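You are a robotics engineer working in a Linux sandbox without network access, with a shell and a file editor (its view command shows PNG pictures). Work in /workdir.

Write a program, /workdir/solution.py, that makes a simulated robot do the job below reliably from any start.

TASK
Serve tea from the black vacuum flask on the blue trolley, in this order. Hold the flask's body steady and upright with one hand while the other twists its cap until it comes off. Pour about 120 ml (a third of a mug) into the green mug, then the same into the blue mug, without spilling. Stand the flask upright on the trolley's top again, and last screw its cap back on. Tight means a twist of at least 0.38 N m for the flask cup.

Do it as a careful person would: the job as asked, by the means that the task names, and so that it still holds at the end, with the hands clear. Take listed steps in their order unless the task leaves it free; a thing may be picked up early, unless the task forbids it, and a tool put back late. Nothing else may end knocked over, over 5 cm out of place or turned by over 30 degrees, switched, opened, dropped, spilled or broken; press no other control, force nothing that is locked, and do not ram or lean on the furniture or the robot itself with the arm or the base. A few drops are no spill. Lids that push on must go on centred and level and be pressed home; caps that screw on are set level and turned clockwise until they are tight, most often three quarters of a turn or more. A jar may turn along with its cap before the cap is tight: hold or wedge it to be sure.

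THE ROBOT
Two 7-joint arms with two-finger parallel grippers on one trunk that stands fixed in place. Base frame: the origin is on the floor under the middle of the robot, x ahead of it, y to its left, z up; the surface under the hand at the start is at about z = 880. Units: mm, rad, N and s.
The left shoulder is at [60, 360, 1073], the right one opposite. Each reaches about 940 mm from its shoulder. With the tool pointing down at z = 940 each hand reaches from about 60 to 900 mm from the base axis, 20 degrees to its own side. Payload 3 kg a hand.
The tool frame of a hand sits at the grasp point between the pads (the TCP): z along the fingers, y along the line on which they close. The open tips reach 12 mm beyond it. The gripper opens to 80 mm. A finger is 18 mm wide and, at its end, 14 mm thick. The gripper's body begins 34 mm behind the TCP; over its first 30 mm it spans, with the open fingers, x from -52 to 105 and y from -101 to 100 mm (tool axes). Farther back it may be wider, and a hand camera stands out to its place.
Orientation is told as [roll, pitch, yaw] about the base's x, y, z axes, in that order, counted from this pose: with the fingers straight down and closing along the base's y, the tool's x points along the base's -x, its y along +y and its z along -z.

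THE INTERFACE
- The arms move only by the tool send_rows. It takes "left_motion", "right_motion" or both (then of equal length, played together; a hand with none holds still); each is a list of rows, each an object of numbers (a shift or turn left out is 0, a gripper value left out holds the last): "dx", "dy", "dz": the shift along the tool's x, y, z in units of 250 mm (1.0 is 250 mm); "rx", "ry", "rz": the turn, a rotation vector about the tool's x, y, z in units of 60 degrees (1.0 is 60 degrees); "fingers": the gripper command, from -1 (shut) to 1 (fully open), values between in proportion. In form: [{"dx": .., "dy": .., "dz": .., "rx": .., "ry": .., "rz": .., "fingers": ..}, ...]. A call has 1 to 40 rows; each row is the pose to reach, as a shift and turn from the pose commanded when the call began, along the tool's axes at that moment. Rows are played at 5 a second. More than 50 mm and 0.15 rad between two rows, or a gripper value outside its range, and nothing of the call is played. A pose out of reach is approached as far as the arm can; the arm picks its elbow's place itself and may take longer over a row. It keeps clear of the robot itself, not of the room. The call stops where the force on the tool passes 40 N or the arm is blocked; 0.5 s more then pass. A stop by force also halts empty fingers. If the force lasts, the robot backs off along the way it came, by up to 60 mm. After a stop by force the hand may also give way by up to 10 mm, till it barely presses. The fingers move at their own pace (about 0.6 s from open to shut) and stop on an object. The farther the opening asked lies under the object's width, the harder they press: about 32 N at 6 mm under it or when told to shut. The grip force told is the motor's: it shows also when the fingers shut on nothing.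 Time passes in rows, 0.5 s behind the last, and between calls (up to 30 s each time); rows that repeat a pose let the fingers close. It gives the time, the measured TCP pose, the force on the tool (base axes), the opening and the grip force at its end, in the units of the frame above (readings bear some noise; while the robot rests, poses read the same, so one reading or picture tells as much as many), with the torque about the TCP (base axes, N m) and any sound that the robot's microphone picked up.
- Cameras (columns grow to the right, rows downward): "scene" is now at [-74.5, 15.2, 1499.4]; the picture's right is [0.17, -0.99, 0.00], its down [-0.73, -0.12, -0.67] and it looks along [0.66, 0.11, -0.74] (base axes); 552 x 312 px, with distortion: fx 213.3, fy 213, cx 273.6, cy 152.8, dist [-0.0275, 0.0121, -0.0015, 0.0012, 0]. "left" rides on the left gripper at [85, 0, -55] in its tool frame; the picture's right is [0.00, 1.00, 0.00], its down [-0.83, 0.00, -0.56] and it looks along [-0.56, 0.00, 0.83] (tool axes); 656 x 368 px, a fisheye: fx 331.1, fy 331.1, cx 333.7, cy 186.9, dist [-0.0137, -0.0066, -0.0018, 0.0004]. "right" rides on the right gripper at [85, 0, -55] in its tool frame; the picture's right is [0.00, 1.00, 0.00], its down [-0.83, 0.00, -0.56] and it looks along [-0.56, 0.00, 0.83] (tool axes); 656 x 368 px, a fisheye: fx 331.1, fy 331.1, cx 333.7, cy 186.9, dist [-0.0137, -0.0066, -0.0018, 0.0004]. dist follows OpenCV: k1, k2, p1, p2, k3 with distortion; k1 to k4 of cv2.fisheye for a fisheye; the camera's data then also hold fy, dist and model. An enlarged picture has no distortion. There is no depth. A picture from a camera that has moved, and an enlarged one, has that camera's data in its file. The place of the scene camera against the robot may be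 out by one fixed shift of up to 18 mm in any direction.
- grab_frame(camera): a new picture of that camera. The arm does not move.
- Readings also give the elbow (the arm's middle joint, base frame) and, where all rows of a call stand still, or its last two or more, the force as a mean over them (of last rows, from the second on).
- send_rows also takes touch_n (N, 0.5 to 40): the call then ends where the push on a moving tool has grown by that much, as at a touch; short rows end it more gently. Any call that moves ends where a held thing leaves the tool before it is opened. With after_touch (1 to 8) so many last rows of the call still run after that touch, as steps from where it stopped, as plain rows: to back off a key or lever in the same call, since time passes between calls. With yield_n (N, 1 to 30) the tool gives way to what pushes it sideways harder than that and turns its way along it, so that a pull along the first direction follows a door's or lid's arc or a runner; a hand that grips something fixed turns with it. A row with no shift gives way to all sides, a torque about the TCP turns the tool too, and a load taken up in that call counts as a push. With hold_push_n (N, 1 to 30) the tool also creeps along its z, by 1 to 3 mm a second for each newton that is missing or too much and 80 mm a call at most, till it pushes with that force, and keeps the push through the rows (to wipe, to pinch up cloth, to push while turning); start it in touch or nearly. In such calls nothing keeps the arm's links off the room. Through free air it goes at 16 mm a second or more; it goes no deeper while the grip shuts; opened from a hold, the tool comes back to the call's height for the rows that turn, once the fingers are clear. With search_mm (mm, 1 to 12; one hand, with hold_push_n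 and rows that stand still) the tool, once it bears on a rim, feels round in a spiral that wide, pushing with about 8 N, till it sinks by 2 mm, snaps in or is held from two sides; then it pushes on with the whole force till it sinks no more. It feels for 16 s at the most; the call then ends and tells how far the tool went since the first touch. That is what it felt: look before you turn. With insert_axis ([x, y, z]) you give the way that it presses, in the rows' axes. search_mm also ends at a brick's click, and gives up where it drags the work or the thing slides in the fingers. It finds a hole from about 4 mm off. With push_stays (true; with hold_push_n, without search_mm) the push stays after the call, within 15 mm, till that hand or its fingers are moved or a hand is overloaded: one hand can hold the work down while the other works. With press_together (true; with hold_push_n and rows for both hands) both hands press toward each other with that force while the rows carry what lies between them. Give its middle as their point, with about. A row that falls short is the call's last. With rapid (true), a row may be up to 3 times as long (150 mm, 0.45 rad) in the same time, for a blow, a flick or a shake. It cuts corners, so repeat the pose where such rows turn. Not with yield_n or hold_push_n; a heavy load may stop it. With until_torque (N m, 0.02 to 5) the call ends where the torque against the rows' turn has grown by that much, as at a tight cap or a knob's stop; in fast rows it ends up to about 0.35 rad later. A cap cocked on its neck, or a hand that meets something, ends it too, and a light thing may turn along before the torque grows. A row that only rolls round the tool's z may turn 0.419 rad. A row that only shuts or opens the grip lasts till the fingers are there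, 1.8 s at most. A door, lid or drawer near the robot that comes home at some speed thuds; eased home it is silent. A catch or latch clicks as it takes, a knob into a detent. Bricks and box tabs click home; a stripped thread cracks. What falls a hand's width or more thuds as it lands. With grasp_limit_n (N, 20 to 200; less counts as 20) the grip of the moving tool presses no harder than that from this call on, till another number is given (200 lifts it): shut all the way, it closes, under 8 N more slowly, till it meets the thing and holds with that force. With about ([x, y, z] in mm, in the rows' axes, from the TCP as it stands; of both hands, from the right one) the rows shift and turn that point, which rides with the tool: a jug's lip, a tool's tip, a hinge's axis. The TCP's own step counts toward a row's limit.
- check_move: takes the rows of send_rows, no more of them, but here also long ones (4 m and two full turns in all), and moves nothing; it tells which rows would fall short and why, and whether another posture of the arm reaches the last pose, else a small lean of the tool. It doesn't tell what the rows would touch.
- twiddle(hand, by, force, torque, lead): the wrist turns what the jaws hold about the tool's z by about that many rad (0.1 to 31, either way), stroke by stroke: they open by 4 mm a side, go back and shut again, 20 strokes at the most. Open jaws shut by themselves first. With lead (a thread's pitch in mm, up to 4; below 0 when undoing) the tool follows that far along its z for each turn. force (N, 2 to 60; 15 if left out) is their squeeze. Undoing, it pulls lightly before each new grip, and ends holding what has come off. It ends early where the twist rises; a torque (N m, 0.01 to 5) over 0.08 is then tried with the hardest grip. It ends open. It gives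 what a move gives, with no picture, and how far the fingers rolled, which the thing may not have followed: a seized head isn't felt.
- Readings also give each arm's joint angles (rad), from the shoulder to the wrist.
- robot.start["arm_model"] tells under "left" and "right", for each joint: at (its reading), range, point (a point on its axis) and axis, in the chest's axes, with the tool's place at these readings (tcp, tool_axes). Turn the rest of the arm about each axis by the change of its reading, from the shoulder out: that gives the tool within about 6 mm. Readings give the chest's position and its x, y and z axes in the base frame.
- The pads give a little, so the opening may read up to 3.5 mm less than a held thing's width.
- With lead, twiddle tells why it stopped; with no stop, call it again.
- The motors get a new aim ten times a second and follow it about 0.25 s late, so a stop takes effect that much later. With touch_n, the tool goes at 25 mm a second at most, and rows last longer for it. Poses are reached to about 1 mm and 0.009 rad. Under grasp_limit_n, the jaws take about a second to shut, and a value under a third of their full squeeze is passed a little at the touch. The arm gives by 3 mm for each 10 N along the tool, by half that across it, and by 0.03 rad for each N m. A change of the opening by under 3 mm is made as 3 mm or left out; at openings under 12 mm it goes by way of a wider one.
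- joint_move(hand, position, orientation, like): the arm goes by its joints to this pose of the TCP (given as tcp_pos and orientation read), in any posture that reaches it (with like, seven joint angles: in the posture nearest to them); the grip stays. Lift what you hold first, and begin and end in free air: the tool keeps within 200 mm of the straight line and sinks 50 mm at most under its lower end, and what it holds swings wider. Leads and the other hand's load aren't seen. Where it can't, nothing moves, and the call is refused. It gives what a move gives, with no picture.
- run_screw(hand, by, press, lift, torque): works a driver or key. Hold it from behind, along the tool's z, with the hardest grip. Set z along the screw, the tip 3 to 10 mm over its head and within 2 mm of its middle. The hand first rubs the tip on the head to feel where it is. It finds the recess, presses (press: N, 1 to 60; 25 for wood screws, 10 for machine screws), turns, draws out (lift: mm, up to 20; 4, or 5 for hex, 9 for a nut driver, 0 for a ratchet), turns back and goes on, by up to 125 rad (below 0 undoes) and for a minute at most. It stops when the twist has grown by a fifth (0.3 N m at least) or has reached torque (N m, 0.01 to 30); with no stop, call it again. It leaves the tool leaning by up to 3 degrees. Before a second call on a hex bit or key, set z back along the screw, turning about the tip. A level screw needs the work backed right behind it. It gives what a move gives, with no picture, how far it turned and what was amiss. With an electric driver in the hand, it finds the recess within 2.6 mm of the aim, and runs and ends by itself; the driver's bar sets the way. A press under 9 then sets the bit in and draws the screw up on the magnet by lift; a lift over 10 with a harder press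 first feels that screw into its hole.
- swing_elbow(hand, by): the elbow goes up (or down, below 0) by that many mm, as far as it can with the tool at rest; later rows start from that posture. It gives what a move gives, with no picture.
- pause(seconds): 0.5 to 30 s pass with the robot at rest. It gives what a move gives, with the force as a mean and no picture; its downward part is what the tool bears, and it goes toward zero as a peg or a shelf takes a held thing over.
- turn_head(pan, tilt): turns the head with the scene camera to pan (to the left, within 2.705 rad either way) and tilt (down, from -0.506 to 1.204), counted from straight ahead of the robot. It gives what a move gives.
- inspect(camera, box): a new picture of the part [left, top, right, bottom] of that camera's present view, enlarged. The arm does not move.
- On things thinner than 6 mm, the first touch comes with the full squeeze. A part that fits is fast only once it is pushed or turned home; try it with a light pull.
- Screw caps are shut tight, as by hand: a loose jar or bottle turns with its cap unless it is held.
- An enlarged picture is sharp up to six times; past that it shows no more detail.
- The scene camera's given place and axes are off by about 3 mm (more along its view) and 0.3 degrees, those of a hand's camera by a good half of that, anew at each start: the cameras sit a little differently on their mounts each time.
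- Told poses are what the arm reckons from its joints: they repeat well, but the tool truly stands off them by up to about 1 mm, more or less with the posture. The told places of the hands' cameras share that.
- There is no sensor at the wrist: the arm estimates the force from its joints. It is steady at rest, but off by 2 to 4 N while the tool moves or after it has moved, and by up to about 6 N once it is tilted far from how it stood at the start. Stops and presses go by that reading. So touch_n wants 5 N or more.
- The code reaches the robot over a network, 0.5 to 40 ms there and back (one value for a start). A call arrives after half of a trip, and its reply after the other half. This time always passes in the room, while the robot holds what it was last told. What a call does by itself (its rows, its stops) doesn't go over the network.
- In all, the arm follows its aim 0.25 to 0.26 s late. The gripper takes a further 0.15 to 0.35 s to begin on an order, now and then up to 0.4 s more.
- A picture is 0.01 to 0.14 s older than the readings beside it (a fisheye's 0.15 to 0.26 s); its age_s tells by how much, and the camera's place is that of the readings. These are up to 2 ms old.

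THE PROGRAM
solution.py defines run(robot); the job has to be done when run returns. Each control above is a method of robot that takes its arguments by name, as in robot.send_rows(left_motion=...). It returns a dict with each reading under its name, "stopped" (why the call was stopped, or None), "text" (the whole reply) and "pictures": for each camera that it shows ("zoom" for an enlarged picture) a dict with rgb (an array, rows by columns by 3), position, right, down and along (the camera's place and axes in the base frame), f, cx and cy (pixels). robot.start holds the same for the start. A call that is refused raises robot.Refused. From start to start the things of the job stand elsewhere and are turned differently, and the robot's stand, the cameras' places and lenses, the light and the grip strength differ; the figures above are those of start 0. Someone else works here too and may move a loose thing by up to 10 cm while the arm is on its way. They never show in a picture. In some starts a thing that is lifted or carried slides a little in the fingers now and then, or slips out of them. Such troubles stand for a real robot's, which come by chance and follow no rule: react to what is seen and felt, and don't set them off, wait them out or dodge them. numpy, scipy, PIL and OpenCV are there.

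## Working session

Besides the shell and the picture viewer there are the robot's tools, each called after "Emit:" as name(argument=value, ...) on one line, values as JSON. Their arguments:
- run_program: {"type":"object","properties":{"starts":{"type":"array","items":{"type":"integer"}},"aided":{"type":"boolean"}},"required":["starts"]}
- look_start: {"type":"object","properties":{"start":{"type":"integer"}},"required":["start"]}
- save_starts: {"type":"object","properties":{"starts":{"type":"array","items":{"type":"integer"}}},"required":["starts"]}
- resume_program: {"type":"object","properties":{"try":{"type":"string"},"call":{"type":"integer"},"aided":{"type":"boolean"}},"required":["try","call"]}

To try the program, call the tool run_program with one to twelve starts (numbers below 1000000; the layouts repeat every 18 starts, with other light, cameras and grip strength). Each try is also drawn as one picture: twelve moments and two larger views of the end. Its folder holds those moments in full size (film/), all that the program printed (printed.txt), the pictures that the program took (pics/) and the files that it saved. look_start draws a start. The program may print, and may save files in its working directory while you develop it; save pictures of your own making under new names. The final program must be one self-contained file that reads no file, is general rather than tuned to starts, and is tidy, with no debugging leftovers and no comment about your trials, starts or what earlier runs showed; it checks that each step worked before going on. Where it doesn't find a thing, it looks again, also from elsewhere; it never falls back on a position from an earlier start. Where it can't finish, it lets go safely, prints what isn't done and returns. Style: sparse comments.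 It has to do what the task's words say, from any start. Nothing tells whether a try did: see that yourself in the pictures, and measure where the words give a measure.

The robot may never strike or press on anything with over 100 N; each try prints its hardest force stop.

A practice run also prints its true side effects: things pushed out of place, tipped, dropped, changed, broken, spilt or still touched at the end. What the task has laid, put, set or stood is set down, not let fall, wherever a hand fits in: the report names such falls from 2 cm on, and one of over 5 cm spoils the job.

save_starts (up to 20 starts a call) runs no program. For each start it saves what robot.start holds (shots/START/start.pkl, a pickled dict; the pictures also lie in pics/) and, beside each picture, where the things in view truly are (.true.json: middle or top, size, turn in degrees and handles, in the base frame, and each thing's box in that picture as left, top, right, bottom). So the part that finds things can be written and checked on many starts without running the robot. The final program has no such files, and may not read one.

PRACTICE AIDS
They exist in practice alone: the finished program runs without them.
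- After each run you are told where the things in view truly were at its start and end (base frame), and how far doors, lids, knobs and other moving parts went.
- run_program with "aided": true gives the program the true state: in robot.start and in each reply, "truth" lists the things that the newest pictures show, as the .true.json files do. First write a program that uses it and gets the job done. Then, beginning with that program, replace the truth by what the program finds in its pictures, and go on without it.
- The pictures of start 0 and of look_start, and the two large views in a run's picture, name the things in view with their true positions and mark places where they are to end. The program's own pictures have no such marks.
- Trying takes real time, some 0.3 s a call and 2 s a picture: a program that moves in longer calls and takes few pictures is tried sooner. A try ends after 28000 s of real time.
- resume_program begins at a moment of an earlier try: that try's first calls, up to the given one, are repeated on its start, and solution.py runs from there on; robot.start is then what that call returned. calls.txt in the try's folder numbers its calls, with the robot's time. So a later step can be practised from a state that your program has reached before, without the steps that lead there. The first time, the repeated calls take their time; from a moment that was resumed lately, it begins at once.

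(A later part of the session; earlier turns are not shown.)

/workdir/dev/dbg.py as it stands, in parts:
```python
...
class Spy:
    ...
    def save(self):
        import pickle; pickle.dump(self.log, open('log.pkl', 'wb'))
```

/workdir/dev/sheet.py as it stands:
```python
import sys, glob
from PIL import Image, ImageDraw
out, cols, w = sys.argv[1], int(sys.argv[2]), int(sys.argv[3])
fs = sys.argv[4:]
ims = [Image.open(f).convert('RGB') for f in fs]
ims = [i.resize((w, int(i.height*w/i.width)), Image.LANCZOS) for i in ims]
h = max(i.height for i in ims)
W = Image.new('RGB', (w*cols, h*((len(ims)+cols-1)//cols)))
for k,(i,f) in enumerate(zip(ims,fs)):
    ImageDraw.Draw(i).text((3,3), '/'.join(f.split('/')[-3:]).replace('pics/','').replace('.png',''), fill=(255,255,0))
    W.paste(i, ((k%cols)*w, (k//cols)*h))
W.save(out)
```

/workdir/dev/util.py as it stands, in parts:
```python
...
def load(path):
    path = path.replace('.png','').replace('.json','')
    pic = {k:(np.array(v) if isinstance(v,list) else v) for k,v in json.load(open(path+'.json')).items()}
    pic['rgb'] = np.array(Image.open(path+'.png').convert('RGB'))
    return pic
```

View /workdir/pics/s1.png

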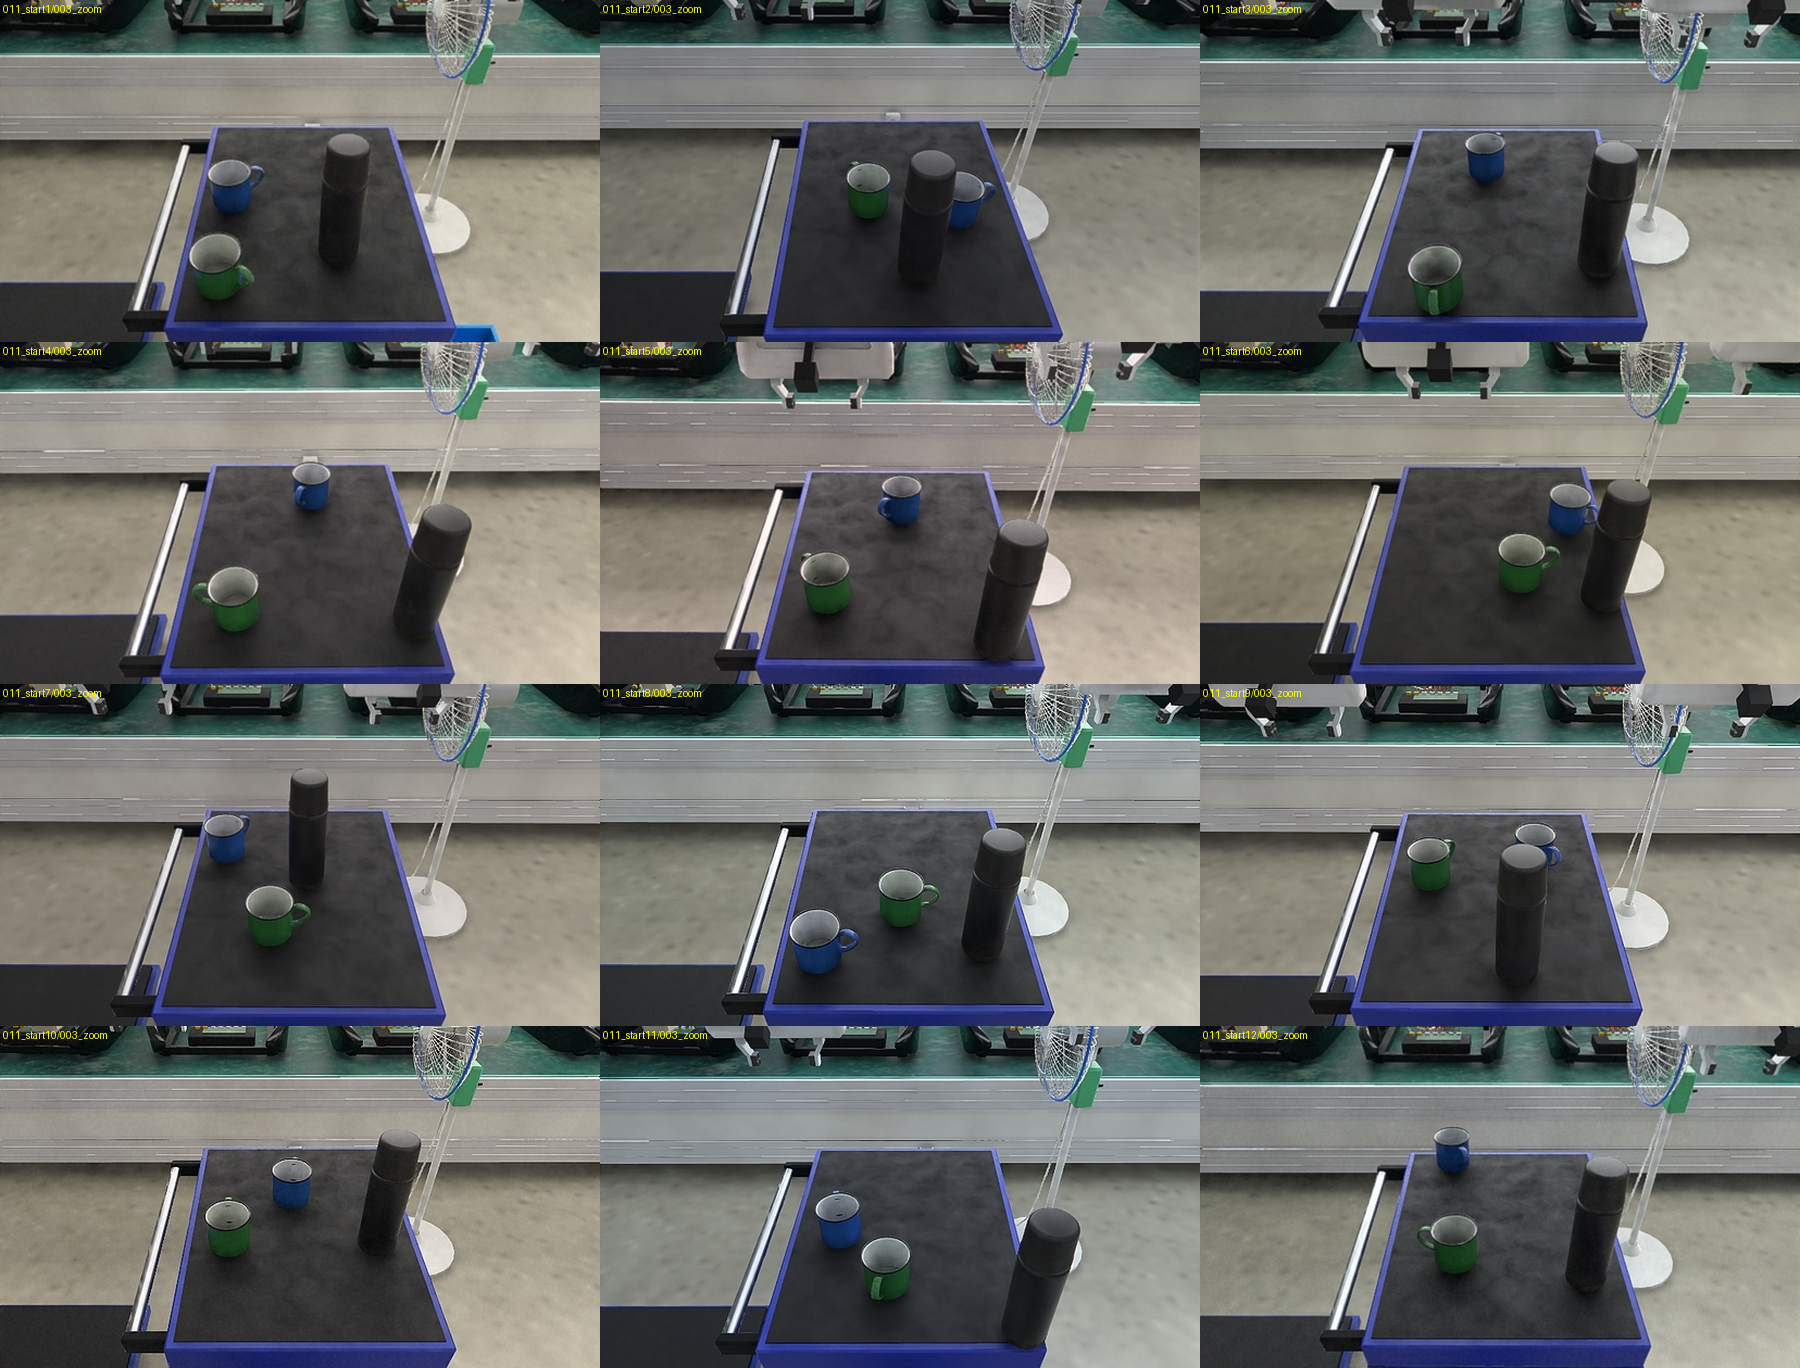

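View /workdir/pics/s2.png

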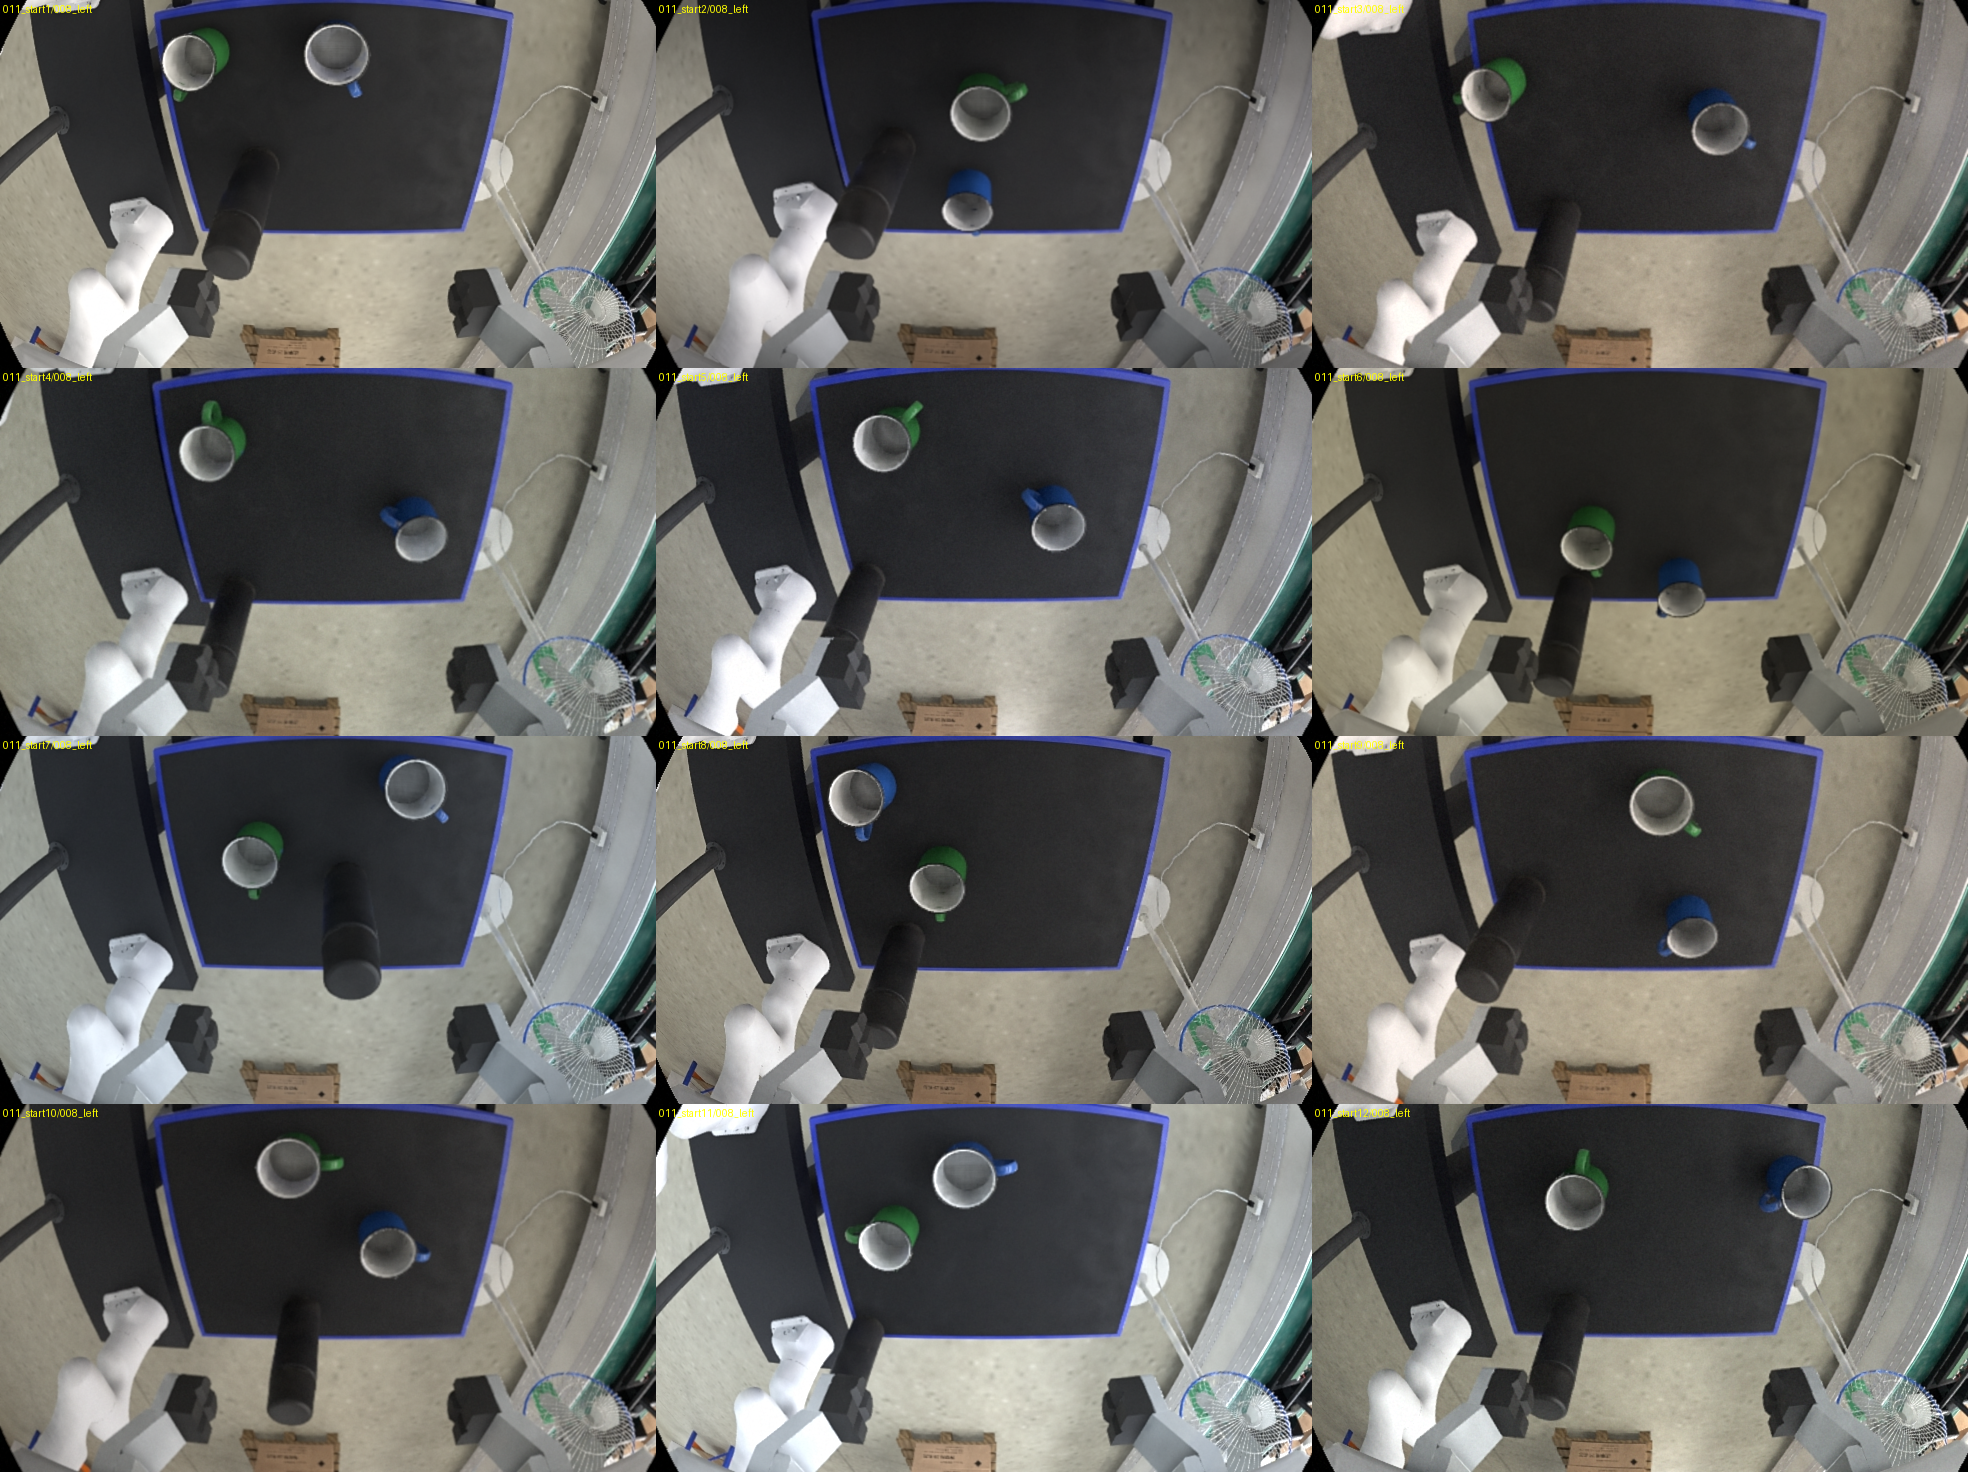

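```bash
cd /workdir; cat dev/e10.py; cat runs/012_start6/printed.txt | cut -c1-260 | head -60; for k in 1 2 3 4 5 6 7 8 9 10 11 12; do echo == $k; grep "HELD flask cup" runs/011_start$k/printed.txt | cut -c1-140 | head -8; done
```

```text
def run(robot):
    b = Body(robot)
    def show(tag, r):
        t = named(r['truth'], 'vacuum flask')[0]; p, R = b.pose('right')
        print(tag, r['t'], p, R.T @ (np.array(t['centre']) - p), t.get('tilt'), r['right_opening'], r['right_gripper_force'], r.get('right_mean force', r['right_wrist_force']), [l for l in r['text'].split('\n') if 'heard' in l])
    truth(b)
    show('start', b.call('pause', seconds=0.5))
    p, R = b.pose('right')
    for k in range(1, 5): show('up', b.go('right', p + 5*k*UP, R))
    show('rest', b.call('pause', seconds=1))
    for k in range(1, 13): show('side', b.go('right', p + 20*UP + [-8*k, -2*k, 0], R))
    show('rest', b.call('pause', seconds=1))
start 62.3 [ 450.5 -218.6 1008.4] [ 6.4  -0.52  5.6 ] 0 72.6 28.5 [-1.36, -0.98, 5.26] []
up 63.0 [ 450.4 -218.5 1011.8] [5.8  0.37 5.5 ] 0 72.6 27.7 [-1.6, -1.1, -3.8] []
up 63.7 [ 450.3 -218.4 1019.9] [5.9  0.28 5.4 ] 0 72.6 28.1 [-1.5, 0.8, -3.0] []
up 64.4 [ 450.7 -218.6 1023.1] [6.1  0.68 5.6 ] 0 72.6 28.0 [-1.0, 1.3, -4.0] []
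up 65.1 [ 450.5 -218.6 1028.1] [ 6.1  -0.53  5.6 ] 0 72.6 27.6 [-2.1, 0.6, -4.9] []
rest 66.6 [ 450.5 -218.6 1028.2] [ 6.2  -0.53  5.6 ] 0 72.6 28.3 [-2.19, 0.6, -4.73] []
side 67.4 [ 442.4 -220.6 1028.4] [6.4  0.34 5.61] 0 72.6 28.2 [-2.7, -0.2, -3.8] []
side 68.6 [ 435.5 -222.9 1029.3] [27.3  -0.19  6.92] 1 72.4 28.2 [1.4, 1.2, 5.9] []
side 69.3 [ 427.1 -224.  1029.1] [27.1   0.31  6.99] 1 72.4 28.1 [6.9, 2.4, 6.9] []
side 70.0 [ 418.3 -226.5 1029.1] [27.1   0.29  6.51] 0 72.4 27.8 [1.2, 2.8, 6.2] []
side 70.7 [ 411.6 -228.2 1029.2] [27.23 -0.2   7.11] 1 72.4 28.1 [6.7, 2.0, 11.9] []
side 71.4 [ 402.2 -230.7 1029. ] [26.98  0.11  6.78] 0 72.4 28.8 [6.7, 3.1, 10.8] []
side 72.1 [ 394.8 -232.9 1029.1] [27.1  -0.26  6.92] 1 72.4 27.7 [4.8, 1.7, 9.1] []
side 73.1 [ 387.5 -235.  1029.1] [26.12 -0.57  6.91] 2 72.4 28.2 [6.5, 2.4, 13.4] []
side 73.8 [ 378.7 -237.3 1029.4] [25.45 -0.87  7.2 ] 3 72.6 28.1 [9.5, 1.8, 15.7] []
side 74.5 [ 370.2 -237.9 1028.6] [24.6  -1.82  7.89] 3 72.9 27.8 [7.9, 2.4, 14.5] []
side 75.2 [ 363.3 -241.3 1028.1] [23.07 -2.59  8.41] 6 74.0 28.1 [11.6, 2.0, 15.6] []
side 75.9 [ 352.9 -242.6 1027.6] [23.55 -2.72  7.57] 4 74.0 27.9 [6.4, 1.6, 9.3] []
rest 77.4 [ 352.8 -242.7 1027.6] [23.57 -1.82  7.67] 4 74.0 27.9 [5.88, 0.7, 9.38] []
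== 1
      #26 t=30.0 HELD flask cup [-0.58  0.56 12.1 ] tilt 0 at [ 463.  -77. 1102.] open 72.2 force 43.1
      #40 t=44.7 HELD flask cup [-0.86  0.45 11.8 ] tilt 0 at [ 463.  -77. 1104.] open 72.2 force 42.9
      #205 t=178.0 HELD flask cup [ 0.75  0.91 11.1 ] tilt 0 at [ 462.  -77. 1103.] open 70.7 force 42.5
== 2
      #26 t=29.7 HELD flask cup [ 0.23 -0.09 11.8 ] tilt 0 at [ 377.  -89. 1102.] open 70.7 force 30.7
      #40 t=46.2 HELD flask cup [-0.27 -0.17 11.8 ] tilt 0 at [ 377.  -89. 1104.] open 71.4 force 30.8
      #207 t=189.6 HELD flask cup [ 0.25  0.35 11.1 ] tilt 0 at [ 377.  -89. 1103.] open 72.3 force 30.7
== 3
      #26 t=30.2 HELD flask cup [-0.62 -0.08 12.3 ] tilt 0 at [ 479. -142. 1102.] open 72.0 force 37.0
      #40 t=47.0 HELD flask cup [ 0.34 -0.   11.6 ] tilt 0 at [ 480. -142. 1104.] open 72.2 force 37.0
== 4
      #26 t=29.7 HELD flask cup [-0.04 -0.13 11.6 ] tilt 0 at [ 350. -212. 1102.] open 72.0 force 41.1
      #40 t=45.3 HELD flask cup [ 0.83 -0.02 12.5 ] tilt 0 at [ 350. -212. 1104.] open 71.4 force 40.9
== 5
      #26 t=32.6 HELD flask cup [-0.54 -0.04 11.9 ] tilt 0 at [ 396. -183. 1102.] open 72.1 force 33.2
      #40 t=48.9 HELD flask cup [ 1.25  0.14 12.  ] tilt 0 at [ 397. -183. 1104.] open 72.4 force 32.8
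      #44 t=56.1 HELD flask cup [-0.71 -0.23 41.5 ] tilt 1 at [ 397. -183. 1147.] open 66.8 force 31.5
== 6
      #26 t=29.8 HELD flask cup [-0.52 -0.37 11.7 ] tilt 0 at [ 450. -213. 1102.] open 71.6 force 28.6
      #40 t=47.1 HELD flask cup [ 0.39  0.06 11.3 ] tilt 0 at [ 451. -213. 1104.] open 70.7 force 28.1
== 7
      #26 t=30.5 HELD flask cup [-0.34 -0.01 12.1 ] tilt 0 at [ 623.  -39. 1102.] open 72.1 force 34.5
      #40 t=45.5 HELD flask cup [-0.74 -0.14 12.1 ] tilt 0 at [ 623.  -39. 1104.] open 72.3 force 34.9
== 8
      #26 t=29.6 HELD flask cup [-0.11 -0.19 11.6 ] tilt 0 at [ 435. -159. 1102.] open 70.7 force 27.5
      #40 t=45.3 HELD flask cup [ 0.09 -0.12 12.3 ] tilt 0 at [ 435. -159. 1104.] open 71.3 force 26.9
      #207 t=175.9 HELD flask cup [-0.27 -0.19  9.1 ] tilt 0 at [ 435. -159. 1103.] open 72.5 force 27.1
== 9
      #26 t=30.0 HELD flask cup [ 0.81  0.44 11.7 ] tilt 0 at [ 433.  -56. 1102.] open 71.6 force 31.8
      #40 t=44.8 HELD flask cup [ 0.55  0.11 11.4 ] tilt 0 at [ 433.  -56. 1104.] open 70.6 force 32.0
== 10
      #26 t=34.6 HELD flask cup [-7.39 -1.37 40.1 ] tilt 1 at [ 537. -226. 1102.] open 63.4 force 37.3
      #40 t=50.4 HELD flask cup [ 2.77  0.38 40.6 ] tilt 2 at [ 543. -218. 1103.] open 65.7 force 37.0
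      #48 t=64.1 HELD flask cup [ 1.85  0.38 37.11] tilt 2 at [ 542. -218. 1106.] open 67.0 force 37.6
      #55 t=76.0 HELD flask cup [12.5   0.53 35.63] tilt 20 at [ 598.  110. 1309.] open 66.8 force 37.1
== 11
      #26 t=31.1 HELD flask cup [-0.37  0.09 12.1 ] tilt 0 at [ 337. -176. 1102.] open 72.4 force 38.6
      #40 t=47.6 HELD flask cup [-0.01  0.34 13.1 ] tilt 0 at [ 337. -176. 1104.] open 72.0 force 38.9
      #197 t=187.8 HELD flask cup [-0.23 -0.35 11.1 ] tilt 0 at [ 337. -175. 1103.] open 71.6 force 39.2
== 12
      #26 t=31.0 HELD flask cup [-0.21  0.17 12.1 ] tilt 0 at [ 501. -172. 1102.] open 70.8 force 38.4
      #40 t=46.4 HELD flask cup [-0.56  0.23 12.7 ] tilt 0 at [ 501. -172. 1104.] open 70.9 force 38.4
```

```bash
cd /workdir; for k in 3 8 10 6 12; do echo == $k; grep "HELD vacuum" runs/011_start$k/printed.txt | cut -c1-150 | head -14; done; python3 - <<'E'
import pickle
for k in range(18):
    import json
    T=json.load(open(f'/workdir/shots/{k}/pics/000_scene.true.json'))
    T=T if isinstance(T,list) else T.get('things')
    print(k,[(t['name'][:12],t.get('top') or t.get('centre'),t.get('yaw')) for t in T if t['name'] in('hoist trolley top','vacuum flask')])
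E
```

```text
== 3
      #19 t=21.5 HELD vacuum flask [6.38 0.03 5.52] tilt 0 at [ 480. -142. 1002.] open 71.0 force 36.6
      #55 t=73.3 HELD vacuum flask [12.34 -0.13  5.75] tilt 49 at [431.  20. 996.] open 70.8 force 37.4
      #187 t=159.2 HELD vacuum flask [15.01  0.39  6.41] tilt 0 at [ 479. -142. 1006.] open 70.8 force 37.7
      #194 t=166.0 HELD vacuum flask [6.88 0.12 4.13] tilt 1 at [ 480. -144. 1002.] open 71.0 force 36.7
== 8
      #19 t=20.8 HELD vacuum flask [6.03 0.06 4.59] tilt 0 at [ 435. -159. 1002.] open 71.6 force 26.8
      #55 t=67.8 HELD vacuum flask [10.17  0.17  6.58] tilt 47 at [ 459. -113.  997.] open 71.0 force 25.4
      #143 t=120.2 HELD vacuum flask [12.31 -0.88  8.09] tilt 82 at [389.   4. 997.] open 71.0 force 25.0
      #192 t=152.7 HELD vacuum flask [6.32 0.67 4.75] tilt 0 at [ 435. -159. 1002.] open 71.0 force 27.1
== 10
      #19 t=21.2 HELD vacuum flask [5.4  0.27 6.  ] tilt 0 at [ 538. -221. 1002.] open 72.5 force 36.6
      #63 t=87.4 HELD vacuum flask [8.84 0.39 8.05] tilt 49 at [479. -27. 998.] open 71.8 force 33.9
      #71 t=91.4 HELD vacuum flask [ 8.63 -0.83 10.94] tilt 42 at [477. -28. 992.] open 71.3 force 31.8
      #156 t=136.5 HELD vacuum flask [13.84 -0.1  11.65] tilt 1 at [ 524. -187. 1006.] open 70.7 force 37.1
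      #194 t=171.7 HELD vacuum flask [6.91 0.3  6.9 ] tilt 2 at [ 541. -224. 1003.] open 70.9 force 36.5
== 6
      #19 t=21.1 HELD vacuum flask [ 6.1  -0.42  5.2 ] tilt 0 at [ 451. -213. 1002.] open 72.6 force 27.6
      #52 t=64.6 HELD vacuum flask [19.4  -1.03  8.5 ] tilt 6 at [ 370. -222. 1005.] open 73.7 force 28.5
      #57 t=72.4 HELD vacuum flask [16.87 -0.99  8.58] tilt 48 at [ 415. -158.  986.] open 73.4 force 28.3
      #63 t=73.9 HELD vacuum flask [16.49 -1.01 14.35] tilt 44 at [ 414. -161.  991.] open 73.2 force 26.8
      #146 t=113.9 HELD vacuum flask [16.85  0.15 11.81] tilt 10 at [ 364. -222. 1006.] open 71.6 force 22.6
      #151 t=118.5 HELD vacuum flask [14.11  0.87 16.31] tilt 15 at [ 463. -242. 1006.] open 71.3 force 28.0
== 12
      #19 t=22.2 HELD vacuum flask [ 5.8 -0.1  5. ] tilt 0 at [ 501. -172. 1002.] open 72.5 force 38.9
      #52 t=65.7 HELD vacuum flask [19.69 -0.6   1.09] tilt 6 at [ 449. -114. 1005.] open 72.0 force 39.2
      #55 t=70.8 HELD vacuum flask [19.97 -0.49  3.68] tilt 47 at [484. -36. 988.] open 71.8 force 37.8
      #129 t=118.9 HELD vacuum flask [19.8   0.41  1.29] tilt 10 at [ 883. -108. 1006.] open 71.0 force 35.4
      #139 t=131.6 HELD vacuum flask [20.83 -0.25  3.65] tilt 81 at [889. -46. 995.] open 71.0 force 35.3
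      #181 t=164.0 HELD vacuum flask [17.01 -1.87  7.32] tilt 4 at [ 501. -167. 1004.] open 72.2 force 39.2
      #186 t=169.6 HELD vacuum flask [ 6.3  -0.39 16.6 ] tilt 1 at [ 502. -161. 1002.] open 70.9 force 38.7
0 [('vacuum flask', [475.0, -66.0, 1002.0], -3.0), ('hoist trolle', [650.0, -20.0, 883.0], 90.0)]
1 [('vacuum flask', [463.0, -77.0, 1002.0], 34.0), ('hoist trolle', [600.0, -20.0, 883.0], 90.0)]
2 [('vacuum flask', [377.0, -89.0, 1002.0], -31.0), ('hoist trolle', [550.0, -70.0, 883.0], 90.0)]
3 [('vacuum flask', [480.0, -142.0, 1002.0], -141.0), ('hoist trolle', [650.0, 30.0, 883.0], 90.0)]
4 [('vacuum flask', [350.0, -212.0, 1002.0], 28.0), ('hoist trolle', [550.0, -20.0, 883.0], 90.0)]
5 [('vacuum flask', [396.0, -183.0, 1002.0], 63.0), ('hoist trolle', [650.0, -20.0, 883.0], 90.0)]
6 [('vacuum flask', [451.0, -213.0, 1002.0], -78.0), ('hoist trolle', [600.0, -20.0, 883.0], 90.0)]
7 [('vacuum flask', [623.0, -39.0, 1002.0], -144.0), ('hoist trolle', [600.0, -20.0, 883.0], 90.0)]
8 [('vacuum flask', [435.0, -159.0, 1002.0], 123.0), ('hoist trolle', [600.0, -20.0, 883.0], 90.0)]
9 [('vacuum flask', [432.0, -56.0, 1002.0], 25.0), ('hoist trolle', [650.0, -20.0, 883.0], 90.0)]
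10 [('vacuum flask', [538.0, -221.0, 1002.0], 152.0), ('hoist trolle', [600.0, -70.0, 883.0], 90.0)]
11 [('vacuum flask', [337.0, -176.0, 1002.0], -72.0), ('hoist trolle', [600.0, 30.0, 883.0], 90.0)]
12 [('vacuum flask', [501.0, -172.0, 1002.0], -107.0), ('hoist trolle', [650.0, -20.0, 883.0], 90.0)]
13 [('vacuum flask', [556.0, -123.0, 1002.0], 86.0), ('hoist trolle', [600.0, 30.0, 883.0], 90.0)]
14 [('vacuum flask', [504.0, -115.0, 1002.0], 167.0), ('hoist trolle', [600.0, -70.0, 883.0], 90.0)]
15 [('vacuum flask', [467.0, -102.0, 1002.0], -168.0), ('hoist trolle', [650.0, -20.0, 883.0], 90.0)]
16 [('vacuum flask', [538.0, -232.0, 1002.0], 10.0), ('hoist trolle', [550.0, -70.0, 883.0], 90.0)]
17 [('vacuum flask', [481.0, -98.0, 1002.0], 144.0), ('hoist trolle', [600.0, 30.0, 883.0], 90.0)]
```

```bash
cd /workdir; fs=""; for k in 1 2 3 4 5 6 7 8 9 10 11 12; do f=$(ls runs/011_start$k/pics/*_left.png | sed -n 4p); fs="$fs $f"; done; python3 dev/sheet.py pics/s1.png 3 656 $fs; python3 - <<'E'
from PIL import Image
import numpy as np
im=np.array(Image.open('/workdir/pics/s1.png')).astype(float)
Image.fromarray((255*(im/255)**0.6).astype(np.uint8)).save('/workdir/pics/s1.png')
E
```

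```text
(no output)
```

View /workdir/pics/s1.png

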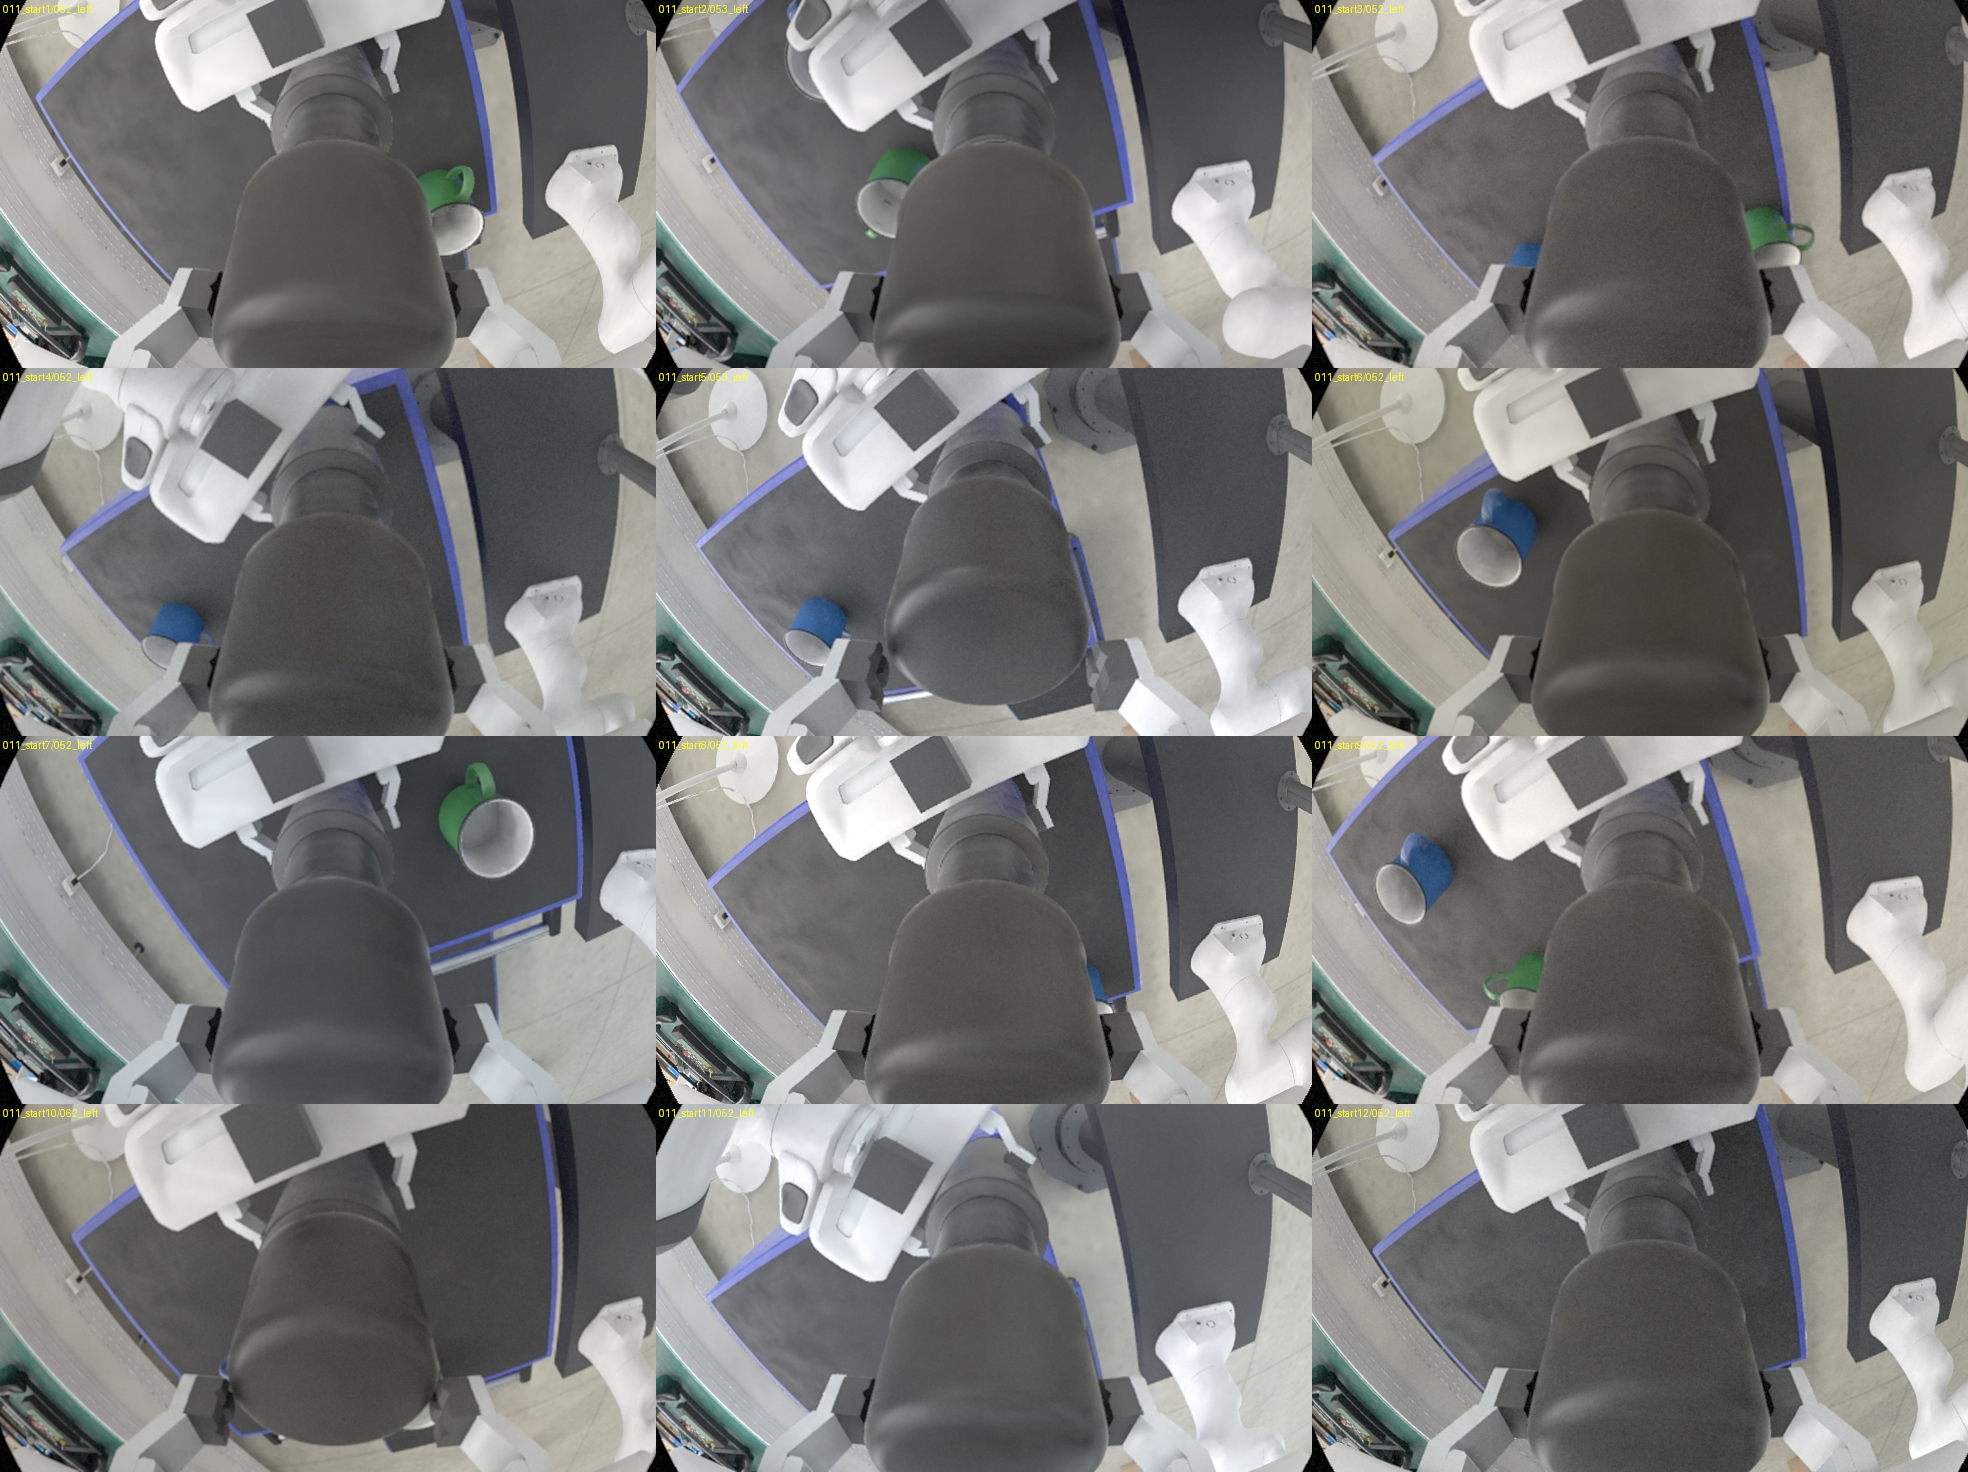

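```bash
cd /workdir; fs=""; for k in 1 2 3 4 7 8; do f=$(ls runs/011_start$k/pics/*_zoom.png | tail -1); fs="$fs $f"; done; for k in 1 2 3 4 7 8 9 11 12; do fs="$fs $(ls runs/011_start$k/pics/*_zoom.png | sed -n '2p;8p')"; done; python3 dev/sheet.py pics/s1.png 6 330 $fs; python3 -c "
from PIL import Image
print(Image.open('runs/011_start1/pics/217_zoom.png').size)"; cat runs/011_start1/pics/217_zoom.json
```

```text
(656, 656)
{"position": [483.4, -70.3, 1320.8], "right": [0.3448, -0.9387, 0.0017], "down": [-0.7757, -0.2839, 0.5636], "along": [-0.5286, -0.1957, -0.826], "f": 1142.7, "cx": 339.3, "cy": 844.7, "age_s": 0.192}
```

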